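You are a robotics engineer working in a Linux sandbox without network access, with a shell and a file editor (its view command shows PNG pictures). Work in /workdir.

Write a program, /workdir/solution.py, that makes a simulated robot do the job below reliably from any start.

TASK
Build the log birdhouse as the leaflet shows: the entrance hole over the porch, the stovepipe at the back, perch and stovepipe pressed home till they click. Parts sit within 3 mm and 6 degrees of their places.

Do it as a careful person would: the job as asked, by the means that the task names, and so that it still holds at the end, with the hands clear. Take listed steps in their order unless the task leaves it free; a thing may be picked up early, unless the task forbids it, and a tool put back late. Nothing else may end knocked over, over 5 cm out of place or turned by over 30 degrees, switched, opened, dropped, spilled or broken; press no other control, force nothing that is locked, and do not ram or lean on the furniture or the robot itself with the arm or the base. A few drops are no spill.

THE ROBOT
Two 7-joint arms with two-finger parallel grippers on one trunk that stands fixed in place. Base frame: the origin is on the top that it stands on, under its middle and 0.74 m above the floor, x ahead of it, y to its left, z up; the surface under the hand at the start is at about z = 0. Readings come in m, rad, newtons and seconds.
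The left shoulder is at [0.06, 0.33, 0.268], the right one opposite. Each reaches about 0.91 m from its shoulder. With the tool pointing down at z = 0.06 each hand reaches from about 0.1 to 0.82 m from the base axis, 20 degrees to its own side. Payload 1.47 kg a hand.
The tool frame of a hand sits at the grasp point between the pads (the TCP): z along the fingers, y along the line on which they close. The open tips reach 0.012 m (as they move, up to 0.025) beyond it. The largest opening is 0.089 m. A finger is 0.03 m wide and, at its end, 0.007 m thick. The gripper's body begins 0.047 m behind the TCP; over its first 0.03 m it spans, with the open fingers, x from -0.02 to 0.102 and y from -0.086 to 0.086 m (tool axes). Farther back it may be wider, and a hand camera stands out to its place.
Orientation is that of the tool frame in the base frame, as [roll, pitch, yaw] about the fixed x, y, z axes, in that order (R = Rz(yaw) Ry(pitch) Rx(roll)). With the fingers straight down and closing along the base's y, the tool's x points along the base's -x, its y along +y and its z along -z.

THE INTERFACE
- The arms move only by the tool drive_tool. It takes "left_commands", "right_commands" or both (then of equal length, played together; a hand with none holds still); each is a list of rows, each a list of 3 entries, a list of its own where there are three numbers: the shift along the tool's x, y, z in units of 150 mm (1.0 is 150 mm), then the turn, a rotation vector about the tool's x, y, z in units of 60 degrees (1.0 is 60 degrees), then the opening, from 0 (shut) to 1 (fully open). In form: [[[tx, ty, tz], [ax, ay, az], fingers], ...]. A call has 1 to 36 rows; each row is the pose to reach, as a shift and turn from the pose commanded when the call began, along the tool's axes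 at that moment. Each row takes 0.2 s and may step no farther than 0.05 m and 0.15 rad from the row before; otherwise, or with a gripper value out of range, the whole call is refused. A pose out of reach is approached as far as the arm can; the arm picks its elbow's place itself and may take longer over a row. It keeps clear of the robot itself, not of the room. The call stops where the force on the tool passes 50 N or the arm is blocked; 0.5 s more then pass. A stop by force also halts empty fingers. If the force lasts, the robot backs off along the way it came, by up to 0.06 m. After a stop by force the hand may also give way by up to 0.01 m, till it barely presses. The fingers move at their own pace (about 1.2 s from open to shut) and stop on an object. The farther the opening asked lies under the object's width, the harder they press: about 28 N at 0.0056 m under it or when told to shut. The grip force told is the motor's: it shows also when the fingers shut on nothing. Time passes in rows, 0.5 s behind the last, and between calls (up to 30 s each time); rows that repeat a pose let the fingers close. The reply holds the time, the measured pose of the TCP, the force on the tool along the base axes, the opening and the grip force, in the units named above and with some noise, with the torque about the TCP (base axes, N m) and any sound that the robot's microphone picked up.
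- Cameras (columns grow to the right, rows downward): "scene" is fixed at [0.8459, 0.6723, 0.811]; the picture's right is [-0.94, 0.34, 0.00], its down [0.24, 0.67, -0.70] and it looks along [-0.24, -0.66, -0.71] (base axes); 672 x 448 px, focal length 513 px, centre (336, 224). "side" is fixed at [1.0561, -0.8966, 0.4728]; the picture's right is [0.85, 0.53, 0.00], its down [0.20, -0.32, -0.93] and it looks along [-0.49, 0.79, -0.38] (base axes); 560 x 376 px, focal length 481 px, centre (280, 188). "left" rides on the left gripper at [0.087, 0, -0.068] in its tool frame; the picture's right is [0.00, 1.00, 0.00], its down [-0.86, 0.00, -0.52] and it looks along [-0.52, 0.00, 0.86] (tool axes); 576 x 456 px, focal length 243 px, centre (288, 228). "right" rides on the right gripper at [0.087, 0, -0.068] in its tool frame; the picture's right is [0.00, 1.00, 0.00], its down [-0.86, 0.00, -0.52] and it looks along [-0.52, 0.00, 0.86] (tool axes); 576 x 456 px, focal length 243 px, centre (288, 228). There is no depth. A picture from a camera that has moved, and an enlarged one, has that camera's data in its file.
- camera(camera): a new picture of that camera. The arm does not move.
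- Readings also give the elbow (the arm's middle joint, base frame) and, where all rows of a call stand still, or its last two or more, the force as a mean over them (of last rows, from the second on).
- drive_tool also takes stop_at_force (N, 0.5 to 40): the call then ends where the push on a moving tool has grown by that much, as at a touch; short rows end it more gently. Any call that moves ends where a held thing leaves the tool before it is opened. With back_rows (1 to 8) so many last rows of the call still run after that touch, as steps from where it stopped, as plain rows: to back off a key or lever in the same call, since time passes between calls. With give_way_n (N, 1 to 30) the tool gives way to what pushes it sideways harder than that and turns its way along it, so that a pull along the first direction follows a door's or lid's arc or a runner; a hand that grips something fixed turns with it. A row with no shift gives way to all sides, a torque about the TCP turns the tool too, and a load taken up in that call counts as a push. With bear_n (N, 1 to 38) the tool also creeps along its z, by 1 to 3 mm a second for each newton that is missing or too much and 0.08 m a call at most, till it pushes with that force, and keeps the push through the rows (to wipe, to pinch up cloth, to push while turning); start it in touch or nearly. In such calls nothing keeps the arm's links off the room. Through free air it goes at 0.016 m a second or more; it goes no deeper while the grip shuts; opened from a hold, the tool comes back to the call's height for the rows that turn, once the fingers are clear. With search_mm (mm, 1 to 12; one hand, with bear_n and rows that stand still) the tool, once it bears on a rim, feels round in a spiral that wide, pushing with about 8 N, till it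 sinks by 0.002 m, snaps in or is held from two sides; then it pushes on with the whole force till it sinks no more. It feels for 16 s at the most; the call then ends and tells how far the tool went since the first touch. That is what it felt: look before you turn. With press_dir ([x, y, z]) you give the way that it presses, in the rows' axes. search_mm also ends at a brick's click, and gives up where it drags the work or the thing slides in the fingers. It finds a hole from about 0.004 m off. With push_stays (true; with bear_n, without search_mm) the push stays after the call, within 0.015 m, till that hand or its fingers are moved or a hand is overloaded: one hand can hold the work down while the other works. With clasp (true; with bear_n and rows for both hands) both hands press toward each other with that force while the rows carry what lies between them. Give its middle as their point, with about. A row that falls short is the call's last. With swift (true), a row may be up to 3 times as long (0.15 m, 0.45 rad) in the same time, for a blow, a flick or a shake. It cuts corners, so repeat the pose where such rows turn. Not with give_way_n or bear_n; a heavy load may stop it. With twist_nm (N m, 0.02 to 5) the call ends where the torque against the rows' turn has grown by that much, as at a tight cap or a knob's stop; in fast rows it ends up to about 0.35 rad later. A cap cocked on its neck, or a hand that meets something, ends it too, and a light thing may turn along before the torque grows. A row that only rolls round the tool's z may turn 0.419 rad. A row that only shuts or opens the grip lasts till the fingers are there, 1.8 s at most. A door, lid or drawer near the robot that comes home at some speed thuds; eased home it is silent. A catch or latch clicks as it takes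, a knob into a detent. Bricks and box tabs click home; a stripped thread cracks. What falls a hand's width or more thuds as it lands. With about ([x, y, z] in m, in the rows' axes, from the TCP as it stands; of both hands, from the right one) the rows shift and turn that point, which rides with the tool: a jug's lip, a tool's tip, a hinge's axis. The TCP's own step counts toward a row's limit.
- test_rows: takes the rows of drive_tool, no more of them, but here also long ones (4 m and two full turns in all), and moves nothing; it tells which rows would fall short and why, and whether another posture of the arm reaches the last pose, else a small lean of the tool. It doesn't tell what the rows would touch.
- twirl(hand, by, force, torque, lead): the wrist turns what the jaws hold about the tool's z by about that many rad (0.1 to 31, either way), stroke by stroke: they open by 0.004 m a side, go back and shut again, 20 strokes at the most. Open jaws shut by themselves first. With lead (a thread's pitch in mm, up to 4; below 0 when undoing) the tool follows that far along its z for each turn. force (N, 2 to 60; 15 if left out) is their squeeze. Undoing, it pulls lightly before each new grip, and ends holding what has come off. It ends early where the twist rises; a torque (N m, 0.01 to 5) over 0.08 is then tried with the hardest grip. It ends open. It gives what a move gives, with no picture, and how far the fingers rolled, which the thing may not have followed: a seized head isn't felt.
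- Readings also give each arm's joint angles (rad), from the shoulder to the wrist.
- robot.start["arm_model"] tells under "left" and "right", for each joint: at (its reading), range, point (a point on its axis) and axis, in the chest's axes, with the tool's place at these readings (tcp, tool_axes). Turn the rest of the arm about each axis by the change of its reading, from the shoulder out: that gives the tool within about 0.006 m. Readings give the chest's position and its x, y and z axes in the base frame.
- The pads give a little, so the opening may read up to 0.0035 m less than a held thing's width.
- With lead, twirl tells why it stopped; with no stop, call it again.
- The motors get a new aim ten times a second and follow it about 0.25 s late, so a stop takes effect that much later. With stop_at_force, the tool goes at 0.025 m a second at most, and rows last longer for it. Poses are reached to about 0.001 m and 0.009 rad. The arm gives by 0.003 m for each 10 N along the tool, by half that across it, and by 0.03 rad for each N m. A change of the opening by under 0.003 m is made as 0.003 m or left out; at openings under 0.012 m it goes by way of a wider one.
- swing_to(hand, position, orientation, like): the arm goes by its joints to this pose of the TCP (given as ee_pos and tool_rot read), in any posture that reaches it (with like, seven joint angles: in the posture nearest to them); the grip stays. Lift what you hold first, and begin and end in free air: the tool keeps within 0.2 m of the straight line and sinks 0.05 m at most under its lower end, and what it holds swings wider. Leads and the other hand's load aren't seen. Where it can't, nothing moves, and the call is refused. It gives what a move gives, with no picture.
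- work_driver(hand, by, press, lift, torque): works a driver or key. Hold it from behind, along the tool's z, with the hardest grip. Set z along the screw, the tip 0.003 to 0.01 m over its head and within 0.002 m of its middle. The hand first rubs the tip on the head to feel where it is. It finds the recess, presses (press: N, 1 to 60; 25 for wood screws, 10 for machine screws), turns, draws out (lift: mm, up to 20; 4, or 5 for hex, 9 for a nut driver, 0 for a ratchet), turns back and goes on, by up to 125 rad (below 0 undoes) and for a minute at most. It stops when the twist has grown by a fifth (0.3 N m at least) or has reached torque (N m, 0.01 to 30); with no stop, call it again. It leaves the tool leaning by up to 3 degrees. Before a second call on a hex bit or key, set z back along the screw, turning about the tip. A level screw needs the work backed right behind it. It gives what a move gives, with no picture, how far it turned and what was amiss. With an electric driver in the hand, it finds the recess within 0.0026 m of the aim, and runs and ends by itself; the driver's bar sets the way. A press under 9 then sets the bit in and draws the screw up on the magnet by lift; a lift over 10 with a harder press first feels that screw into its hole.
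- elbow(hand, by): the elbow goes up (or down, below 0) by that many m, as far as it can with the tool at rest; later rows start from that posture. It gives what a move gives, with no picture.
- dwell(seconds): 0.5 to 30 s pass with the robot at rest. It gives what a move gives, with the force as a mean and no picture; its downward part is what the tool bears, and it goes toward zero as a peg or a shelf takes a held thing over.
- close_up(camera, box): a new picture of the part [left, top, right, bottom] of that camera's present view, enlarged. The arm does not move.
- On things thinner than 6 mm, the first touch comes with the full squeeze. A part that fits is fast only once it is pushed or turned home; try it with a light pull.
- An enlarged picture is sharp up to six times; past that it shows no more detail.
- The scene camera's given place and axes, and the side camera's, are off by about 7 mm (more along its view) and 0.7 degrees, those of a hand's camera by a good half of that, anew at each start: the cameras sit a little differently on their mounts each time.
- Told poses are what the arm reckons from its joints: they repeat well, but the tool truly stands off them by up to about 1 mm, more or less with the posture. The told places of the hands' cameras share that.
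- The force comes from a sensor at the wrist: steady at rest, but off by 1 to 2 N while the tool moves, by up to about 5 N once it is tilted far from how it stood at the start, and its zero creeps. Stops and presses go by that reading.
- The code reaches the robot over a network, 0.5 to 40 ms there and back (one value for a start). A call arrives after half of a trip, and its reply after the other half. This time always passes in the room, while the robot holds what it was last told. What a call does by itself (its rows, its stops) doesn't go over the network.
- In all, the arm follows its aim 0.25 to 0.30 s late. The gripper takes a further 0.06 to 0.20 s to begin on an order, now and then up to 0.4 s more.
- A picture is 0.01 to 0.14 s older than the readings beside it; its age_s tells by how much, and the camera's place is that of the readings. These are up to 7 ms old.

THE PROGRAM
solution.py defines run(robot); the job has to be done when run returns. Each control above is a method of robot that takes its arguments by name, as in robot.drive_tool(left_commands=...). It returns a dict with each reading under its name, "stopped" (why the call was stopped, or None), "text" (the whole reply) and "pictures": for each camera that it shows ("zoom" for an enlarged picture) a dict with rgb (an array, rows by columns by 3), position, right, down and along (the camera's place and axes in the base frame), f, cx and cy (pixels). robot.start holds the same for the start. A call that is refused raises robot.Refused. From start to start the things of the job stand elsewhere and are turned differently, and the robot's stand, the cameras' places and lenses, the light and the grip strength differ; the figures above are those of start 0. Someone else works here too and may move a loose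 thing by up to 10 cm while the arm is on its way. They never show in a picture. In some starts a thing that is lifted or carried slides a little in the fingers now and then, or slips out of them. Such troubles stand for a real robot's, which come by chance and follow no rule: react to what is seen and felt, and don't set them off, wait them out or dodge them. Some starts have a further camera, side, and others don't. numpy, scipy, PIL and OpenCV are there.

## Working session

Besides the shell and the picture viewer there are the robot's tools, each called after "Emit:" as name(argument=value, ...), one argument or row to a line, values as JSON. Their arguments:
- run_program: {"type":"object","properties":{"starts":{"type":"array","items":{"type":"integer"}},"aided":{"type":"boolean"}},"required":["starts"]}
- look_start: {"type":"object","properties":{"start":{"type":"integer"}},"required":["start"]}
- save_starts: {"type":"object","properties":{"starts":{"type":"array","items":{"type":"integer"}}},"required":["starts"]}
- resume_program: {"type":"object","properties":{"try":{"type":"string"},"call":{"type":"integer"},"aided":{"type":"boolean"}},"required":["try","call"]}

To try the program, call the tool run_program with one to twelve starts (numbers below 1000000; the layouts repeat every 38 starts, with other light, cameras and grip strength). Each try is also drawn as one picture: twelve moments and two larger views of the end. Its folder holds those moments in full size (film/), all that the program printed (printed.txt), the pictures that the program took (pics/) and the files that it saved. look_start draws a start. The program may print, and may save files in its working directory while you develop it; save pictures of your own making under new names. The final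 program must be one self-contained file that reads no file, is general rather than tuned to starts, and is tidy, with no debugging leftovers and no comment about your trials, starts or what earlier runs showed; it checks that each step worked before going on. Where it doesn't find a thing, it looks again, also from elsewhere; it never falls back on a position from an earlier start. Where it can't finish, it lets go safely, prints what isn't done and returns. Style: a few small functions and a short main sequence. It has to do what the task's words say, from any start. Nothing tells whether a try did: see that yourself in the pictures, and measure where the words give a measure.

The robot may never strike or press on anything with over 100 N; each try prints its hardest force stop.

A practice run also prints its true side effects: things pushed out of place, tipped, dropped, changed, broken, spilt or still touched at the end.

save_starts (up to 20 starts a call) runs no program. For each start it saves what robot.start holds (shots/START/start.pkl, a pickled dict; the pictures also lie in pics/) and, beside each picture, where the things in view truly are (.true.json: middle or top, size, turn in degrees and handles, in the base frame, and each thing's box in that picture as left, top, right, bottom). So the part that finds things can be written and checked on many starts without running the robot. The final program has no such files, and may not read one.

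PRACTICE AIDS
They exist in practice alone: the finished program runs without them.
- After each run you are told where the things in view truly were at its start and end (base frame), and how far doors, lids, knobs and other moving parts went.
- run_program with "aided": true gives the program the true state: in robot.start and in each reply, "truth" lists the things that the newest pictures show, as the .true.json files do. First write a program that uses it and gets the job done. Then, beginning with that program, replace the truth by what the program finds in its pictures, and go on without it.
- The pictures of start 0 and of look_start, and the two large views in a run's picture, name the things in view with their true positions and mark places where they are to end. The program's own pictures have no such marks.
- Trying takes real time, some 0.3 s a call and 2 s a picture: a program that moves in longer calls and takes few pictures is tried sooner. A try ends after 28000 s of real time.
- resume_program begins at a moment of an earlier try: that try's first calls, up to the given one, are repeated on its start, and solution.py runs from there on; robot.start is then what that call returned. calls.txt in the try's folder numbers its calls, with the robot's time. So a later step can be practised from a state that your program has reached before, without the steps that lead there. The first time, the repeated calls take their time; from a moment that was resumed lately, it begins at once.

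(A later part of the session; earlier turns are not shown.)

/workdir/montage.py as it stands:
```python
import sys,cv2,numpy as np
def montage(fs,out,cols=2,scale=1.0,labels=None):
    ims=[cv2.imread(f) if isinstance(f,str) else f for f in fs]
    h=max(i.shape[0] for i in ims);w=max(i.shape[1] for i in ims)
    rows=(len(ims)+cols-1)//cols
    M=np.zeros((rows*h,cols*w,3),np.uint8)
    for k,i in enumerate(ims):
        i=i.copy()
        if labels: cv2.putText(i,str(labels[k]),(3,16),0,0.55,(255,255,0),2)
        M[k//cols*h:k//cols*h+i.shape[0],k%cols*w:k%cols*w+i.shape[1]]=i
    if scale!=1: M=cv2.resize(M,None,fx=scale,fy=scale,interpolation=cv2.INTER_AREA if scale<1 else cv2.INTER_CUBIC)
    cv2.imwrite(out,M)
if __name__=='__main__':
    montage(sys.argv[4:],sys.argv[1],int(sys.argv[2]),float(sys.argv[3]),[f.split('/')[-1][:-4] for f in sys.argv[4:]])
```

Emit:
run_program(
  starts=[0],
)

```text
start 0: the program ran to its end; ended at 31 s after 44 calls; force stops 0; side effects: none; picture: runs/006_start0/film.png
truly, at the start (base frame, m): split sill log middle [0.715, 0.001, 0.011], turned -82.0 degrees; split sill log middle [0.634, -0.05, 0.014], turned 90.0 degrees; notched log middle [0.701, -0.251, 0.02], turned 99.0 degrees; notched log middle [0.67, -0.42, 0.02], turned 90.0 degrees; notched log middle [0.616, -0.25, 0.02], turned 90.0 degrees; notched log middle [0.616, -0.42, 0.02], turned 90.0 degrees; notched log middle [0.562, -0.25, 0.02], turned 90.0 degrees; notched log middle [0.562, -0.42, 0.02], turned 90.0 degrees; notched log middle [0.508, -0.25, 0.02], turned 90.0 degrees; notched log middle [0.508, -0.42, 0.02], turned 90.0 degrees; notched log middle [0.454, -0.25, 0.02], turned 90.0 degrees; notched log middle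 [0.454, -0.42, 0.02], turned 90.0 degrees; notched log middle [0.368, -0.246, 0.02], turned 72.0 degrees; notched log middle [0.404, -0.446, 0.02], turned -97.0 degrees; entrance gable middle [0.409, 0.078, 0.049], turned -159.0 degrees; plain gable middle [0.566, 0.088, 0.049], turned 173.0 degrees
truly, at the end (base frame, m): split sill log middle [0.715, 0.001, 0.011], turned -82.0 degrees; split sill log middle [0.634, -0.05, 0.014], turned 90.0 degrees; notched log middle [0.701, -0.251, 0.02], turned 99.0 degrees; notched log middle [0.67, -0.42, 0.02], turned 90.0 degrees; notched log middle [0.616, -0.25, 0.02], turned 90.0 degrees; notched log middle [0.616, -0.42, 0.02], turned 90.0 degrees; notched log middle [0.562, -0.25, 0.02], turned 90.0 degrees; notched log middle [0.562, -0.42, 0.02], turned 90.0 degrees; notched log middle [0.508, -0.25, 0.02], turned 90.0 degrees; notched log middle [0.508, -0.42, 0.02], turned 90.0 degrees; notched log middle [0.454, -0.25, 0.02], turned 90.0 degrees; notched log middle [0.454, -0.42, 0.02], turned 90.0 degrees; notched log middle [0.368, -0.246, 0.02], turned 72.0 degrees; notched log middle [0.404, -0.446, 0.02], turned -97.0 degrees; entrance gable middle [0.409, 0.078, 0.049], turned -159.0 degrees; plain gable middle [0.566, 0.088, 0.049], turned 173.0 degrees
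p 0.0887 stopped in row 1 (left hand): the arm was blocked (upper arm on something outside); the commanded pose is now the measured one
left go [0.5594 0.31   0.2068] -> [0.5595 0.3096 0.2065] q [-0.07   0.613  0.154  1.246 -0.051  1.827 -3.063] F [ 1.  -1.2 -1.3] gap 0.0887 None
left go [0.5594 0.31   0.2068] -> [0.5596 0.3097 0.2065] q [-0.07   0.625  0.154  1.227 -0.049  1.843 -3.065] F [ 1.1 -1.2 -1.2] gap 0.0887 None
left go [0.52   0.2265 0.2108] -> [0.5197 0.2275 0.2111] q [ 0.18   0.049  0.108  2.03  -0.173  1.107 -1.199] F [-0.7 -0.3  0. ] gap 0.0887 None
left go [0.52   0.2265 0.2108] -> [0.5204 0.2255 0.2099] q [ 0.182  0.061  0.11   2.018 -0.173  1.117 -1.197] F [-0.5  0.2 -0.2] gap 0.0887 None
left go [0.69   0.1269 0.1547] -> [0.6893 0.1269 0.1545] q [ 0.304  0.826  0.023  1.031 -0.028  1.351 -0.201] F [-0.2 -0.3 -0.5] gap 0.0887 None
left go [0.69   0.1269 0.1547] -> [0.6905 0.127  0.156 ] q [ 0.309  0.831  0.017  1.019 -0.033  1.356 -0.19 ] F [0.2 0.  0. ] gap 0.0887 None
left go [0.6044 0.3808 0.1938] -> [0.6051 0.3809 0.1936] q [-0.014  0.543 -0.208  1.382  0.255  1.527  0.436] F [ 0.9 -0.4  0.1] gap 0.0887 None
left go [0.6044 0.3808 0.1938] -> [0.605  0.3814 0.1937] q [-0.016  0.545 -0.208  1.381  0.257  1.529  0.436] F [ 0.9 -0.2 -0.2] gap 0.0887 None
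right go [ 0.4934 -0.25    0.1168] -> [ 0.4934 -0.2496  0.1166] q [ 2.452 -0.782 -2.07   1.709 -0.452  1.585 -2.601] F [ 0.1 -0.1  0.1] gap 0.0887 None
right go [ 0.4934 -0.25    0.1168] -> [ 0.4933 -0.2498  0.1169] q [ 2.454 -0.759 -2.084  1.723 -0.438  1.564 -2.604] F [ 0.1  0.5 -0.1] gap 0.0887 None
right go [ 0.4192 -0.25    0.1383] -> [ 0.4187 -0.2501  0.1387] q [ 1.29  -0.492 -1.051  2.567 -0.602  0.864 -2.457] F [ 0.2 -0.1 -0.3] gap 0.0887 None
right go [ 0.4192 -0.25    0.1383] -> [ 0.4199 -0.2505  0.1389] q [ 1.29  -0.496 -1.058  2.567 -0.6    0.857 -2.463] F [ 0.   0.1 -0.2] gap 0.0887 None
right go [ 0.6734 -0.05    0.1568] -> [ 0.6131 -0.0986  0.1526] q [ 3.07  -1.201 -1.932  0.785 -0.81   1.906 -2.442] F [0.2 0.1 0.1] gap 0.0887 None
right go [ 0.6734 -0.05    0.1568] -> [ 0.6139 -0.0967  0.1527] q [ 3.065 -1.326 -1.623  0.742 -1.096  2.019 -2.384] F [0.  0.  0.2] gap 0.0887 None
right go [ 0.5    -0.0334  0.2008] -> [ 0.5001 -0.0337  0.1998] q [ 2.459 -1.121 -1.44   1.892 -1.038  1.356 -0.344] F [-0.2 -0.2 -0.4] gap 0.0887 None
right go [ 0.5    -0.0334  0.2008] -> [ 0.4997 -0.0333  0.2007] q [ 2.468 -1.115 -1.442  1.881 -1.033  1.367 -0.347] F [0.2 0.  0.1] gap 0.0887 None
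```

```bash
cd /workdir; head -4 runs/006_start0/printed.txt; ls runs/006_start0/pics/*.png | xargs -n1 basename | tr '\n' ' '; python3 montage.py v/a.png 3 0.9 $(ls runs/006_start0/pics/*.png | tail -n +5 | head -12)
```

```text
left go [0.6194 0.15   0.1568] -> [0.6073 0.1465 0.1667] q [ 0.37   0.993 -0.272  0.717  0.323  1.937 -2.943] F [ 1.  -1.1 -0.6] gap 0.0887 stopped in row 6 (left hand): the arm was blocked (upper arm on something outside); the commanded pose is now the measured one
left go [0.6194 0.15   0.1568] -> [0.6098 0.1434 0.1714] q [ 0.363  1.014 -0.265  0.667  0.323  1.958 -2.937] F [ 1.  -1.1 -1. ] gap 0.0887 stopped in row 1 (left hand): the arm was blocked (upper arm on something outside); the commanded pose is now the measured one
left go [0.5594 0.31   0.2068] -> [0.5595 0.3096 0.2065] q [-0.07   0.613  0.154  1.246 -0.051  1.827 -3.063] F [ 1.  -1.2 -1.3] gap 0.0887 None
left go [0.5594 0.31   0.2068] -> [0.5596 0.3097 0.2065] q [-0.07   0.625  0.154  1.227 -0.049  1.843 -3.065] F [ 1.1 -1.2 -1.2] gap 0.0887 None
000_left.png 000_right.png 000_scene.png 000_side.png 003_left.png 004_zoom.png 005_zoom.png 006_zoom.png 010_left.png 011_zoom.png 015_left.png 016_zoom.png 019_left.png 020_zoom.png 021_zoom.png 025_left.png 026_zoom.png 029_right.png 030_zoom.png 031_zoom.png 035_right.png 036_zoom.png 037_zoom.png 041_right.png 042_zoom.png 043_zoom.png 044_zoom.png 045_zoom.png 048_right.png 049_zoom.png 
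```

View /workdir/v/a.png

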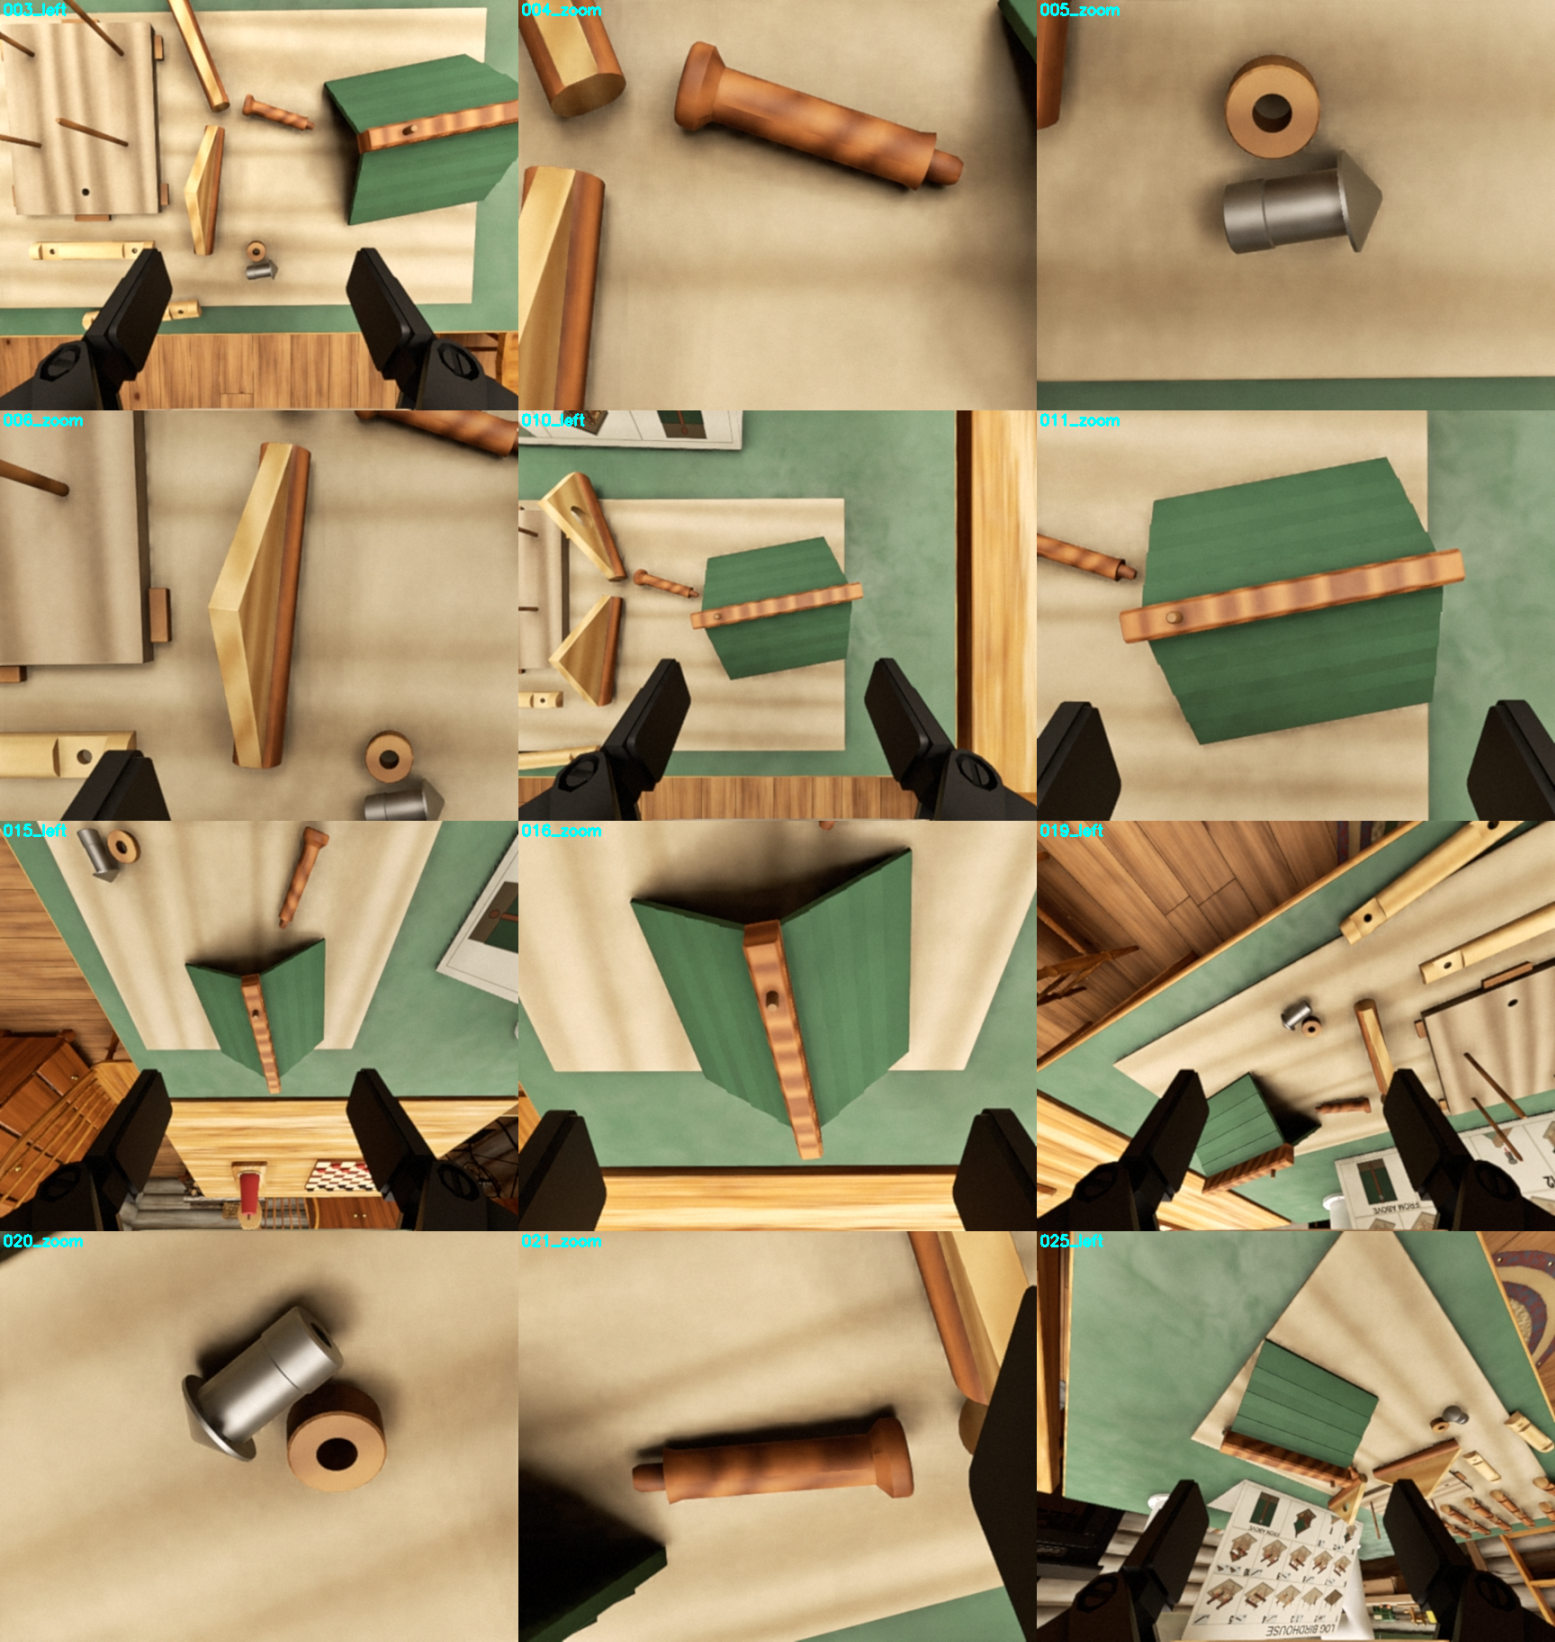

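```bash
cd /workdir; python3 montage.py v/a.png 3 0.9 $(ls runs/006_start0/pics/*.png | tail -n +17 | grep -v -e 029 -e 035)
```

```text
(no output)
```

View /workdir/v/a.png

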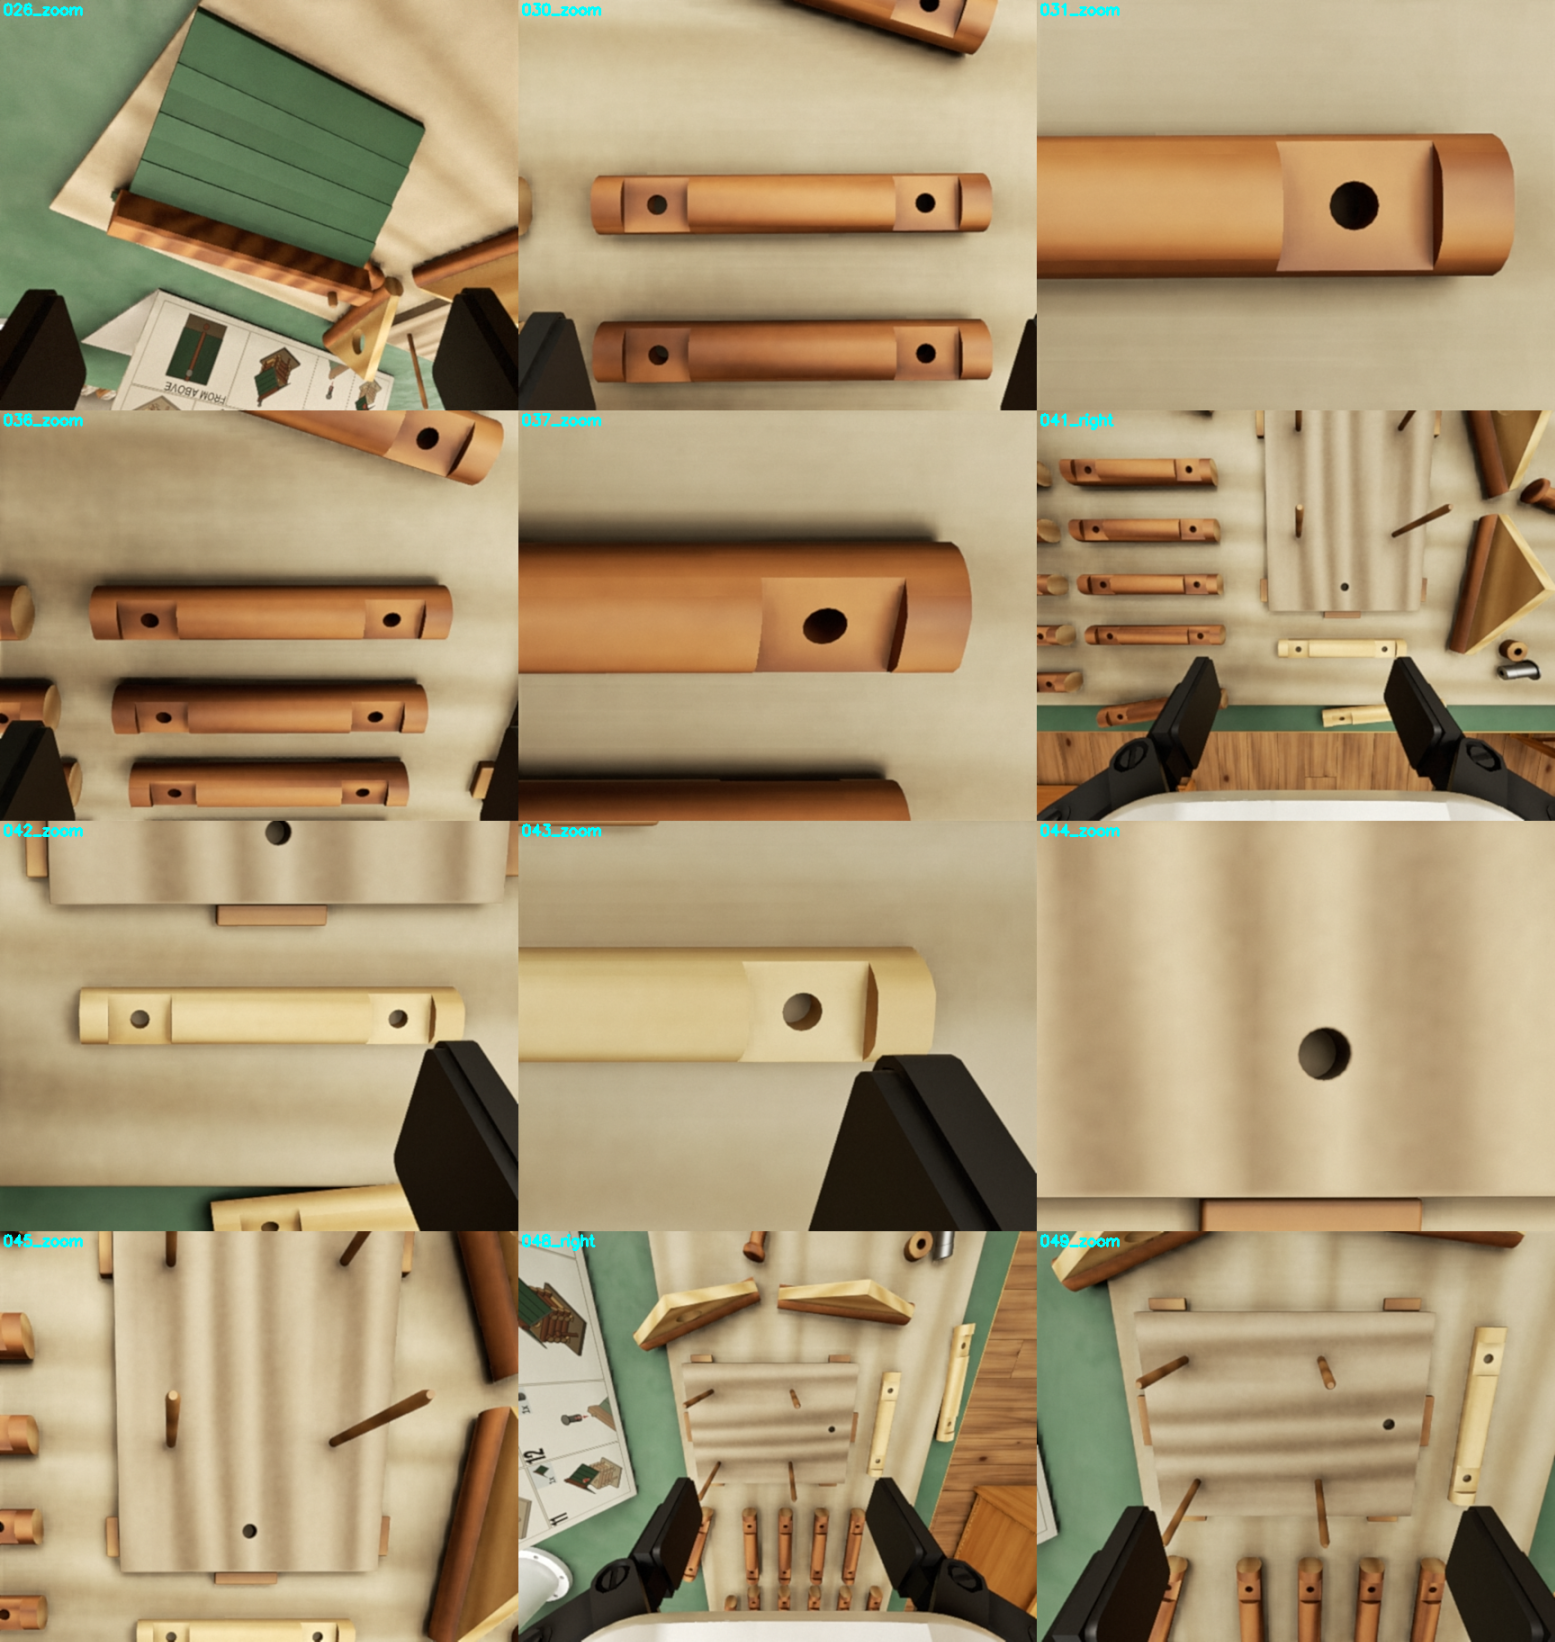

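```bash
cd /workdir; cat > kin.py <<'E'
import numpy as np
from scipy.spatial.transform import Rotation as Rot
class Kin:
    def __init__(s,start,name):
        m=start['arm_model'][name];s.at=np.array(m['at']);s.lim=np.array(m['range'])
        s.o=np.array(start['chest position'])
        s.pt=np.array(m['point'])+s.o;s.ax=np.array(m['axis']);s.ax/=np.linalg.norm(s.ax,axis=1)[:,None]
        s.tcp=np.array(m['tcp'])+s.o;s.R0=np.array(m['tool_axes']).T
    def fk(s,q):
        R=np.eye(3);t=np.zeros(3);P=[];A=[]
        Rs=Rot.from_rotvec(s.ax*(q-s.at)[:,None]).as_matrix()
        for i in range(7):
            P.append(R@s.pt[i]+t);A.append(R@s.ax[i])
            t=t+R@(s.pt[i]-Rs[i]@s.pt[i]);R=R@Rs[i]
        return R@s.tcp+t,R@s.R0,np.array(P),np.array(A)
E
python3 - <<'E'
import pickle,numpy as np
from kin import *
np.set_printoptions(precision=4,suppress=True,linewidth=150)
for i in range(20):
    s=pickle.load(open(f'shots/{i}/start.pkl','rb'))
    print(i,s['left_joint angles'],s['left_tool_rot'],s['right_joint angles'],s['right_tool_rot'])
for i in (0,3,9):
  s=pickle.load(open(f'shots/{i}/start.pkl','rb'))
  for n in('left','right'):
    k=Kin(s,n);p,R,P,A=k.fk(np.array([0,0,0,np.pi,0,0,0.]));print(n,p,R,P,A,sep='\n') if i==0 else print(p)
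    pic=s['pictures'][n];Rt=Rot.from_euler('xyz',s[n+'_tool_rot']).as_matrix()
    print('cam',Rt.T@(np.array(pic['position'])-s[n+'_ee_pos']),Rt.T@np.array(pic['along']),Rt.T@np.array(pic['right']))
E
```

```text
0 [0.789, -0.141, -0.288, 2.103, -0.044, 1.175, -2.623] [3.141, 0.0, 3.14] [1.236, -0.833, -0.728, 2.302, -0.515, 1.532, -2.426] [-3.141, 0.002, -3.14]
1 [0.696, -0.22, -0.024, 1.911, -0.005, 1.45, -2.471] [-3.14, 0.002, 3.14] [1.244, -0.824, -0.728, 2.285, -0.51, 1.539, -2.424] [3.14, 0.002, 3.142]
2 [0.768, -0.3, -0.122, 2.084, -0.037, 1.356, -2.484] [-3.141, 0.0, 3.141] [1.255, -0.831, -0.686, 2.185, -0.489, 1.649, -2.433] [3.142, 0.0, 3.141]
3 [1.536, -0.632, -0.958, 2.231, -0.52, 1.344, -2.33] [3.14, -0.002, -3.14] [-1.342, 0.571, 1.63, 1.854, -0.583, 1.367, -2.709] [-3.139, 0.0, 3.141]
4 [1.061, -0.361, -0.38, 2.091, -0.133, 1.388, -2.414] [-3.14, 0.0, -3.14] [1.346, -0.677, -0.817, 2.26, -0.483, 1.405, -2.403] [-3.14, 0.002, 3.141]
5 [0.744, -0.45, -0.168, 2.199, -0.073, 1.389, -2.536] [-3.141, 0.0, 3.142] [1.834, -0.738, -1.518, 1.932, -0.764, 1.339, -2.592] [3.141, 0.003, 3.141]
6 [1.058, -0.339, -0.365, 2.018, -0.12, 1.442, -2.417] [-3.14, 0.002, 3.14] [1.349, -0.379, -1.068, 2.14, -0.353, 1.213, -2.7] [3.14, 0.0, -3.141]
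7 [0.686, -0.222, -0.239, 2.183, -0.056, 1.175, -2.669] [3.142, 0.0, 3.142] [1.025, -0.501, -0.382, 2.154, -0.183, 1.463, -2.438] [-3.138, -0.002, -3.138]
8 [1.464, -0.579, -0.92, 2.248, -0.469, 1.302, -2.375] [3.141, 0.002, 3.141] [0.981, -0.356, -0.328, 2.183, -0.117, 1.299, -2.436] [3.141, 0.0, 3.141]
9 [0.709, -0.119, -0.202, 2.084, -0.026, 1.175, -2.623] [-3.141, 0.0, 3.141] [-0.396, -0.284, -0.436, 2.187, -0.126, 1.215, 2.37] [-3.141, 0.0, -3.142]
10 [0.73, -0.239, -0.066, 2.117, -0.017, 1.264, -2.471] [3.141, 0.0, 3.14] [1.363, -0.621, -0.827, 2.236, -0.454, 1.382, -2.412] [-3.136, -0.002, -3.14]
11 [0.7, -0.194, -0.227, 2.089, -0.045, 1.243, -2.651] [-3.142, 0.0, -3.142] [1.41, -0.548, -0.82, 2.1, -0.394, 1.447, -2.423] [3.141, 0.0, 3.141]
12 [0.641, -0.225, -0.187, 2.063, -0.044, 1.302, -2.676] [3.14, -0.002, 3.138] [1.826, -0.627, -1.569, 1.944, -0.661, 1.271, -2.66] [3.141, 0.002, 3.142]
13 [0.202, 0.082, 0.307, 1.878, -0.028, 1.183, -2.621] [-3.141, 0.002, -3.141] [1.267, -0.433, -1.002, 2.135, -0.379, 1.272, -2.716] [3.141, 0.0, -3.141]
14 [0.236, 0.037, 0.276, 1.754, -0.012, 1.351, -2.627] [3.142, 0.004, -3.142] [1.55, -0.806, -0.927, 2.121, -0.613, 1.578, -2.342] [3.14, -0.002, -3.142]
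15 [0.89, -0.127, -0.377, 2.101, -0.051, 1.161, -2.608] [3.141, 0.0, -3.141] [1.442, -0.412, -0.869, 2.093, -0.321, 1.337, -2.447] [-3.14, 0.002, 3.14]
16 [1.079, -0.588, -0.433, 2.201, -0.234, 1.485, -2.41] [-3.138, 0.002, -3.141] [1.072, -0.38, -0.389, 2.065, -0.143, 1.431, -2.416] [-3.141, 0.0, -3.141]
17 [0.503, 0.005, 0.08, 1.937, 0.0, 1.201, -2.559] [3.142, -0.001, -3.142] [1.264, -0.799, -0.733, 2.258, -0.501, 1.539, -2.421] [-3.14, 0.0, 3.14]
18 [0.696, -0.202, -0.014, 2.051, -0.003, 1.293, -2.459] [3.141, 0.0, 3.141] [1.311, -0.709, -0.805, 2.299, -0.497, 1.4, -2.409] [-3.141, 0.002, 3.141]
19 [0.688, -0.272, -0.253, 2.101, -0.07, 1.306, -2.677] [3.142, 0.0, -3.14] [-1.524, 0.169, 0.764, 1.688, -0.12, 1.332, 2.403] [3.141, 0.0, -3.142]
left
[ 0.2662  0.3301 -0.0283]
[[ 1.     -0.     -0.0001]
 [-0.     -1.      0.    ]
 [-0.0001 -0.     -1.    ]]
[[0.0602 0.33   0.2679]
 [0.0602 0.33   0.2679]
 [0.0603 0.33   0.5609]
 [0.1127 0.33   0.5609]
 [0.1902 0.33   0.2185]
 [0.1902 0.33   0.2185]
 [0.2662 0.3301 0.1215]]
[[ 0.      0.     -1.    ]
 [ 0.      1.      0.    ]
 [ 0.      0.     -1.    ]
 [-0.      1.      0.0001]
 [ 0.0001  0.      1.    ]
 [ 0.      1.      0.    ]
 [ 0.0001 -0.      1.    ]]
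cam [ 0.0868 -0.0006 -0.066 ] [-0.5166  0.0009  0.8563] [-0.     1.    -0.001]
right
[ 0.2661 -0.3299 -0.0284]
[[ 1.      0.      0.    ]
 [ 0.     -1.      0.0002]
 [ 0.     -0.0002 -1.    ]]
[[ 0.0602 -0.33    0.2679]
 [ 0.0602 -0.33    0.2679]
 [ 0.0602 -0.33    0.5609]
 [ 0.1127 -0.33    0.5609]
 [ 0.1902 -0.3299  0.2184]
 [ 0.1902 -0.3299  0.2184]
 [ 0.2661 -0.3299  0.1214]]
[[ 0.      0.      1.    ]
 [ 0.      1.      0.    ]
 [ 0.0001 -0.      1.    ]
 [-0.0001  1.      0.0001]
 [-0.      0.0001 -1.    ]
 [-0.      1.      0.0001]
 [ 0.      0.0002 -1.    ]]
cam [ 0.0862  0.0006 -0.0666] [-0.5164  0.0023  0.8564] [-0.0004  1.     -0.0029]
[ 0.2662  0.33   -0.0282]
cam [ 0.0864  0.0005 -0.0664] [-0.5178 -0.0002  0.8555] [-0.0007  1.     -0.0002]
[ 0.266  -0.3299 -0.0283]
cam [ 0.0871 -0.0004 -0.0669] [-0.5169  0.0007  0.8561] [ 0.0007  1.     -0.0006]
[ 0.2663  0.3299 -0.0284]
cam [ 0.086   0.0004 -0.0661] [-0.5177  0.0015  0.8556] [ 0.0001  1.     -0.0017]
[ 0.2662 -0.3299 -0.0285]
cam [ 0.0871  0.0001 -0.0662] [-0.5183  0.0013  0.8552] [-0.0005  1.     -0.0018]
```

```bash
cd /workdir; cat > lib1.py <<'E'
import numpy as np, time, pickle
from scipy.spatial.transform import Rotation as Rot
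np.set_printoptions(precision=4,suppress=True,linewidth=170)
def down(yaw):
    c,s=np.cos(np.radians(yaw)),np.sin(np.radians(yaw))
    return np.array([[c,s,0],[s,-c,0],[0,0,-1.]])
def rot(ax,deg): return Rot.from_rotvec(np.array(ax,float)*np.radians(deg)).as_matrix()
class Arm:
    def __init__(s,robot,name):
        s.robot=robot;s.name=name;s.take(robot.start);s.grip=1.0 if s.gap>0.085 else 0.;s.cp,s.cR=s.p,s.R
    def take(s,r):
        s.r=r;n=s.name
        s.p=np.array(r[n+'_ee_pos']);s.R=Rot.from_euler('xyz',r[n+'_tool_rot']).as_matrix()
        s.q=np.array(r[n+'_joint angles']);s.F=np.array(r[n+'_force']);s.T=np.array(r[n+'_ft_torque']);s.gap=r[n+'_finger_gap'];s.gf=r[n+'_grasp_force']
    def go(s,p=None,R=None,grip=None,step=0.04,astep=0.14,hold=0,**kw):
        R=s.cR if R is None else R;p=s.cp if p is None else np.array(p,float)
        if grip is not None: s.grip=grip
        d=s.cR.T@(p-s.cp);w=Rot.from_matrix(s.cR.T@R).as_rotvec()
        n=max(1,int(np.ceil(np.linalg.norm(d)/step)),int(np.ceil(np.linalg.norm(w)/astep)))
        rows=[[(d*k/n/0.15).tolist(),(w*k/n/(np.pi/3)).tolist(),s.grip] for k in list(range(1,n+1))+[n]*hold]
        r=s.robot.drive_tool(**{s.name+'_commands':rows},**kw);s.take(r)
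        s.cp,s.cR=(s.p,s.R) if r['stopped'] else (p,R)
        s.say(p,R);return r
    def say(s,p,R):
        print(s.name,'t',s.r['clock'],'to',p,'err',(s.p-p)*1000,np.degrees(Rot.from_matrix(s.R@R.T).as_rotvec()).round(2),'q',s.q,'F',s.F,'gap',s.gap,s.gf,s.r['stopped'],[k for k in s.r if not k.startswith(('left','right','chest','stopped','text','clock','pictures','truth'))])
    def swing(s,p,R,like=None):
        kw={} if like is None else {'like':[float(x) for x in like]}
        r=s.robot.swing_to(hand=s.name,position=[float(x) for x in p],orientation=Rot.from_matrix(R).as_euler('xyz').tolist(),**kw);s.take(r)
        s.cp,s.cR=np.array(p,float),R;s.say(s.cp,R)
    def pic(s):
        p=s.robot.camera(camera=s.name)['pictures'][s.name]
        print('  cam in tool',s.R.T@(np.array(p['position'])-s.p),s.R.T@np.array(p['along']),s.R.T@np.array(p['right']))
        return p
def proj(p,X):
    d=np.array(X)-np.array(p['position']);z=d@np.array(p['along'])
    return np.stack([p['cx']+p['f']*(d@np.array(p['right']))/z,p['cy']+p['f']*(d@np.array(p['down']))/z],-1)
def zoom(robot,cam,pic,X,k):
    u,v=proj(pic,X);h,w=pic['rgb'].shape[:2];a,b=w/k/2,h/k/2
    u=np.clip(u,a,w-a);v=np.clip(v,b,h-b)
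    return robot.close_up(camera=cam,box=[int(u-a),int(v-b),int(u+a),int(v+b)])['pictures']['zoom']
CAMP=np.array([0.087,0,-0.067])
def view_pose(X,dist,az,el):
    a,e=np.radians(az),np.radians(el)
    u=np.array([np.cos(a)*np.cos(e),np.sin(a)*np.cos(e),np.sin(e)])
    R=rot([-np.sin(a),np.cos(a),0],90-el-31.1)@down(az)
    return np.array(X)+dist*u-R@CAMP,R
E
cat lib1.py > solution.py; cat >> solution.py <<'E'
def run(robot):
    L=Arm(robot,'left');R=Arm(robot,'right')
    R.swing([0.45,-0.33,0.3],down(180),[0,0,0,2,0,1.2,-3])
    R.swing([0.45,-0.33,0.3],down(90),[0,0,0,2,0,1.2,-1.5])
    for i in range(3): R.go(hold=2);R.pic()
    R.go([0.45,-0.3,0.3]);R.go(hold=2);R.go(hold=2)
    R.go([0.451,-0.3,0.3]);R.go([0.452,-0.3,0.3]);R.go([0.453,-0.3,0.3]);R.go([0.453,-0.3,0.299]);R.go(hold=2)
    L.go([0.45,0.1,0.30],down(270))
    L.go([0.45,0.1,0.30],down(360))
    X=[0.45,0.1,0.35]
    R.go([0.45,-0.3,0.3],down(0))
    R.go(*view_pose(X,0.36,-90,0))
    p=R.pic();zoom(robot,'right',p,X,2.2)
    L.go(grip=0.25);p=R.pic();zoom(robot,'right',p,X,2.2);zoom(robot,'right',p,[0.45,0.1,0.30],6);L.pic()
    L.go(None,down(270));p=R.pic();zoom(robot,'right',p,X,2.2);zoom(robot,'right',p,[0.45,0.1,0.30],6)
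    L.go(grip=0.0);p=R.pic();zoom(robot,'right',p,X,2.2);L.pic()
    L.go(grip=0.45);p=R.pic();zoom(robot,'right',p,X,2.2);L.pic()
    L.go(grip=1);p=R.pic();zoom(robot,'right',p,X,2.2);L.pic()
E
```

```text
(no output)
```

Emit:
run_program(
  starts=[0],
)

```text
start 0: the program ran to its end; ended at 37 s after 43 calls; force stops 0; side effects: none; picture: runs/007_start0/film.png
truly, at the start (base frame, m): split sill log middle [0.715, 0.001, 0.011], turned -82.0 degrees; split sill log middle [0.634, -0.05, 0.014], turned 90.0 degrees; notched log middle [0.701, -0.251, 0.02], turned 99.0 degrees; notched log middle [0.67, -0.42, 0.02], turned 90.0 degrees; notched log middle [0.616, -0.25, 0.02], turned 90.0 degrees; notched log middle [0.616, -0.42, 0.02], turned 90.0 degrees; notched log middle [0.562, -0.25, 0.02], turned 90.0 degrees; notched log middle [0.562, -0.42, 0.02], turned 90.0 degrees; notched log middle [0.508, -0.25, 0.02], turned 90.0 degrees; notched log middle [0.508, -0.42, 0.02], turned 90.0 degrees; notched log middle [0.454, -0.25, 0.02], turned 90.0 degrees; notched log middle [0.454, -0.42, 0.02], turned 90.0 degrees; notched log middle [0.368, -0.246, 0.02], turned 72.0 degrees; notched log middle [0.404, -0.446, 0.02], turned -97.0 degrees; entrance gable middle [0.409, 0.078, 0.049], turned -159.0 degrees; plain gable middle [0.566, 0.088, 0.049], turned 173.0 degrees
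truly, at the end (base frame, m): split sill log middle [0.715, 0.001, 0.011], turned -82.0 degrees; split sill log middle [0.634, -0.05, 0.014], turned 90.0 degrees; notched log middle [0.701, -0.251, 0.02], turned 99.0 degrees; notched log middle [0.67, -0.42, 0.02], turned 90.0 degrees; notched log middle [0.616, -0.25, 0.02], turned 90.0 degrees; notched log middle [0.616, -0.42, 0.02], turned 90.0 degrees; notched log middle [0.562, -0.25, 0.02], turned 90.0 degrees; notched log middle [0.562, -0.42, 0.02], turned 90.0 degrees; notched log middle [0.508, -0.25, 0.02], turned 90.0 degrees; notched log middle [0.508, -0.42, 0.02], turned 90.0 degrees; notched log middle [0.454, -0.25, 0.02], turned 90.0 degrees; notched log middle [0.454, -0.42, 0.02], turned 90.0 degrees; notched log middle [0.368, -0.246, 0.02], turned 72.0 degrees; notched log middle [0.404, -0.446, 0.02], turned -97.0 degrees; entrance gable middle [0.409, 0.078, 0.049], turned -159.0 degrees; plain gable middle [0.566, 0.088, 0.049], turned 173.0 degrees
    2.131  0.     1.297 -1.492] F [-0.1 -0.2  0.1] gap 0.0887 0.0 None []
left t 18.0 to [0.45 0.1  0.3 ] err [ 0.   0.1 -0.1] [ 0.23 -0.09  0.27] q [ 0.7   -0.091 -0.157  1.934 -0.017  1.297 -1.019] F [-0.6  0.2  0.2] gap 0.0887 0.0 None []
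left t 20.9 to [0.45 0.1  0.3 ] err [-0.1 -0.7 -0.2] [ 0.09  0.11 -0.11] q [ 0.613 -0.087 -0.075  1.93  -0.007  1.3    0.538] F [-0.3  0.1  0.2] gap 0.0887 0.1 None []
right t 23.9 to [ 0.45 -0.3   0.3 ] err [ 0.3 -0.1 -0.2] [0.09 0.   0.17] q [-0.155 -0.304  0.201  2.138  0.063  1.302  0.017] F [ 0.3 -0.1  0.2] gap 0.0887 0.2 None []
right t 27.2 to [ 0.45   -0.1577  0.3899] err [-0.3     0.1917 -0.0875] [0.   0.25 0.01] q [-0.232 -0.283  0.124  2.149  1.052  1.524  1.258] F [0.1 0.8 0.1] gap 0.0887 0.0 None []
  cam in tool [ 0.0875 -0.0006 -0.0672] [-0.5182  0.0007  0.8552] [-0.0013  1.     -0.0015]
left t 29.0 to [0.45 0.1  0.3 ] err [-0.1 -0.7 -0.3] [ 0.09  0.06 -0.  ] q [ 0.613 -0.087 -0.075  1.93  -0.007  1.3    0.539] F [0.  0.2 0.3] gap 0.0228 0.0 None []
  cam in tool [ 0.0875 -0.0011 -0.0674] [-0.517   0.0006  0.856 ] [0.0035 1.     0.0014]
  cam in tool [ 0.0864  0.0005 -0.0659] [-0.5187 -0.0018  0.8549] [-0.0004  1.      0.0018]
left t 32.0 to [0.45 0.1  0.3 ] err [-0.2 -0.2 -0.1] [ 0.11  0.02 -0.01] q [ 0.644 -0.091 -0.106  1.934 -0.01   1.299 -1.03 ] F [-0.4  0.4  0.1] gap 0.0228 0.1 None []
  cam in tool [ 0.0875 -0.0011 -0.0674] [-0.517   0.0006  0.856 ] [0.0035 1.     0.0014]
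left t 33.2 to [0.45 0.1  0.3 ] err [-0.1 -0.4 -0.1] [ 0.    0.02 -0.01] q [ 0.644 -0.091 -0.106  1.934 -0.009  1.297 -1.03 ] F [-0.1  0.6  0.1] gap 0.0 22.4 None []
  cam in tool [ 0.0875 -0.0011 -0.0674] [-0.517   0.0006  0.856 ] [0.0035 1.     0.0014]
  cam in tool [ 0.0872  0.0003 -0.0665] [-0.5176 -0.0002  0.8556] [-0.0005  1.      0.    ]
left t 34.9 to [0.45 0.1  0.3 ] err [-0.1 -0.4 -0.2] [ 0.    0.02 -0.01] q [ 0.644 -0.091 -0.106  1.934 -0.009  1.297 -1.03 ] F [-0.1  0.5  0. ] gap 0.0401 0.0 None []
  cam in tool [ 0.0875 -0.0011 -0.0674] [-0.5171  0.0006  0.8559] [0.0035 1.     0.0014]
  cam in tool [ 0.0872  0.0003 -0.0666] [-0.5176 -0.0002  0.8556] [-0.0005  1.     -0.0001]
left t 36.5 to [0.45 0.1  0.3 ] err [-0.1 -0.4 -0.3] [ 0.    0.02 -0.01] q [ 0.644 -0.091 -0.106  1.934 -0.009  1.297 -1.03 ] F [-0.3  0.4  0.1] gap 0.0883 0.1 None []
  cam in tool [ 0.0875 -0.0011 -0.0674] [-0.5171  0.0006  0.8559] [0.0035 1.     0.0014]
  cam in tool [ 0.0872  0.0003 -0.0666] [-0.5176 -0.0001  0.8556] [-0.0005  1.     -0.0002]
```

```bash
cd /workdir; cat runs/007_start0/printed.txt | cut -c1-220; python3 montage.py v/a.png 3 1 runs/007_start0/pics/*zoom.png
```

```text
right t 1.8 to [ 0.45 -0.33  0.3 ] err [0.3 0.3 0.1] [-0.03 -0.    0.09] q [ 0.328 -0.314 -0.283  2.142 -0.091  1.306 -3.061] F [ 0.   0.  -0.3] gap 0.0887 0.1 None []
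right t 4.2 to [ 0.45 -0.33  0.3 ] err [ 0.  -0.1  0.6] [-0.   -0.09 -0.22] q [ 0.047 -0.302 -0.042  2.142 -0.012  1.3   -1.555] F [ 0.5  0.5 -0.3] gap 0.0887 0.0 None []
right t 5.4 to [ 0.45 -0.33  0.3 ] err [ 0.1 -0.1  0.6] [-0.   -0.02 -0.1 ] q [ 0.049 -0.302 -0.042  2.142 -0.014  1.302 -1.557] F [ 0.2 -0.3  0.2] gap 0.0887 0.0 None []
  cam in tool [ 0.087   0.0002 -0.0664] [-0.5162 -0.0004  0.8564] [0.0005 1.     0.0007]
right t 6.6 to [ 0.45 -0.33  0.3 ] err [ 0.1 -0.1  0.6] [-0.   -0.02 -0.1 ] q [ 0.049 -0.302 -0.042  2.142 -0.014  1.302 -1.557] F [ 0.  -0.2 -0.1] gap 0.0887 0.1 None []
  cam in tool [ 0.087   0.0002 -0.0665] [-0.5162 -0.0003  0.8564] [0.0005 1.     0.0007]
right t 7.8 to [ 0.45 -0.33  0.3 ] err [ 0.1 -0.1  0.6] [-0.   -0.02 -0.1 ] q [ 0.049 -0.302 -0.042  2.142 -0.014  1.302 -1.557] F [ 0.2 -0.1  0. ] gap 0.0887 0.1 None []
  cam in tool [ 0.087   0.0002 -0.0665] [-0.5162 -0.0003  0.8564] [0.0005 1.     0.0007]
right t 8.5 to [ 0.45 -0.3   0.3 ] err [-0.3 -0.2  0.2] [-0.11 -0.02 -0.1 ] q [ 0.077 -0.298  0.002  2.138 -0.002  1.302 -1.492] F [ 0.4 -0.2 -0.2] gap 0.0887 0.0 None []
right t 9.7 to [ 0.45 -0.3   0.3 ] err [-0.4 -0.5  0.3] [-0.   -0.02 -0.1 ] q [ 0.075 -0.298  0.     2.138  0.     1.302 -1.494] F [-0.1 -0.3  0. ] gap 0.0887 0.0 None []
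right t 10.8 to [ 0.45 -0.3   0.3 ] err [-0.4 -0.5  0.2] [-0.   -0.02 -0.1 ] q [ 0.075 -0.298  0.     2.138  0.     1.302 -1.494] F [-0.1 -0.3  0. ] gap 0.0887 0.1 None []
right t 11.6 to [ 0.451 -0.3    0.3  ] err [-0.1  0.2  0.3] [-0.   -0.02 -0.1 ] q [ 0.077 -0.293  0.     2.135  0.     1.302 -1.492] F [ 0.  -0.4  0. ] gap 0.0887 0.1 None []
right t 12.4 to [ 0.452 -0.3    0.3  ] err [ 0.  -0.3  0.3] [-0.   -0.02 -0.1 ] q [ 0.077 -0.29   0.     2.131  0.     1.3   -1.494] F [0. 0. 0.] gap 0.0887 0.1 None []
right t 13.1 to [ 0.453 -0.3    0.3  ] err [ 0.1 -0.7  0. ] [-0.   -0.02 -0.1 ] q [ 0.075 -0.288  0.     2.129  0.     1.3   -1.494] F [ 0.  -0.1  0. ] gap 0.0887 0.1 None []
right t 13.9 to [ 0.453 -0.3    0.299] err [ 0.2  0.4 -0.3] [-0.   -0.02 -0.1 ] q [ 0.077 -0.286  0.     2.131  0.     1.297 -1.492] F [0. 0. 0.] gap 0.0887 0.2 None []
right t 15.0 to [ 0.453 -0.3    0.299] err [ 0.2  0.3 -0.2] [-0.   -0.02 -0.1 ] q [ 0.077 -0.286  0.     2.131  0.     1.297 -1.492] F [-0.1 -0.2  0.1] gap 0.0887 0.0 None []
left t 18.0 to [0.45 0.1  0.3 ] err [ 0.   0.1 -0.1] [ 0.23 -0.09  0.27] q [ 0.7   -0.091 -0.157  1.934 -0.017  1.297 -1.019] F [-0.6  0.2  0.2] gap 0.0887 0.0 None []
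left t 20.9 to [0.45 0.1  0.3 ] err [-0.1 -0.7 -0.2] [ 0.09  0.11 -0.11] q [ 0.613 -0.087 -0.075  1.93  -0.007  1.3    0.538] F [-0.3  0.1  0.2] gap 0.0887 0.1 None []
right t 23.9 to [ 0.45 -0.3   0.3 ] err [ 0.3 -0.1 -0.2] [0.09 0.   0.17] q [-0.155 -0.304  0.201  2.138  0.063  1.302  0.017] F [ 0.3 -0.1  0.2] gap 0.0887 0.2 None []
right t 27.2 to [ 0.45   -0.1577  0.3899] err [-0.3     0.1917 -0.0875] [0.   0.25 0.01] q [-0.232 -0.283  0.124  2.149  1.052  1.524  1.258] F [0.1 0.8 0.1] gap 0.0887 0.0 None []
  cam in tool [ 0.0875 -0.0006 -0.0672] [-0.5182  0.0007  0.8552] [-0.0013  1.     -0.0015]
left t 29.0 to [0.45 0.1  0.3 ] err [-0.1 -0.7 -0.3] [ 0.09  0.06 -0.  ] q [ 0.613 -0.087 -0.075  1.93  -0.007  1.3    0.539] F [0.  0.2 0.3] gap 0.0228 0.0 None []
  cam in tool [ 0.0875 -0.0011 -0.0674] [-0.517   0.0006  0.856 ] [0.0035 1.     0.0014]
  cam in tool [ 0.0864  0.0005 -0.0659] [-0.5187 -0.0018  0.8549] [-0.0004  1.      0.0018]
left t 32.0 to [0.45 0.1  0.3 ] err [-0.2 -0.2 -0.1] [ 0.11  0.02 -0.01] q [ 0.644 -0.091 -0.106  1.934 -0.01   1.299 -1.03 ] F [-0.4  0.4  0.1] gap 0.0228 0.1 None []
  cam in tool [ 0.0875 -0.0011 -0.0674] [-0.517   0.0006  0.856 ] [0.0035 1.     0.0014]
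left t 33.2 to [0.45 0.1  0.3 ] err [-0.1 -0.4 -0.1] [ 0.    0.02 -0.01] q [ 0.644 -0.091 -0.106  1.934 -0.009  1.297 -1.03 ] F [-0.1  0.6  0.1] gap 0.0 22.4 None []
  cam in tool [ 0.0875 -0.0011 -0.0674] [-0.517   0.0006  0.856 ] [0.0035 1.     0.0014]
  cam in tool [ 0.0872  0.0003 -0.0665] [-0.5176 -0.0002  0.8556] [-0.0005  1.      0.    ]
left t 34.9 to [0.45 0.1  0.3 ] err [-0.1 -0.4 -0.2] [ 0.    0.02 -0.01] q [ 0.644 -0.091 -0.106  1.934 -0.009  1.297 -1.03 ] F [-0.1  0.5  0. ] gap 0.0401 0.0 None []
  cam in tool [ 0.0875 -0.0011 -0.0674] [-0.5171  0.0006  0.8559] [0.0035 1.     0.0014]
  cam in tool [ 0.0872  0.0003 -0.0666] [-0.5176 -0.0002  0.8556] [-0.0005  1.     -0.0001]
left t 36.5 to [0.45 0.1  0.3 ] err [-0.1 -0.4 -0.3] [ 0.    0.02 -0.01] q [ 0.644 -0.091 -0.106  1.934 -0.009  1.297 -1.03 ] F [-0.3  0.4  0.1] gap 0.0883 0.1 None []
  cam in tool [ 0.0875 -0.0011 -0.0674] [-0.5171  0.0006  0.8559] [0.0035 1.     0.0014]
  cam in tool [ 0.0872  0.0003 -0.0666] [-0.5176 -0.0001  0.8556] [-0.0005  1.     -0.0002]
```

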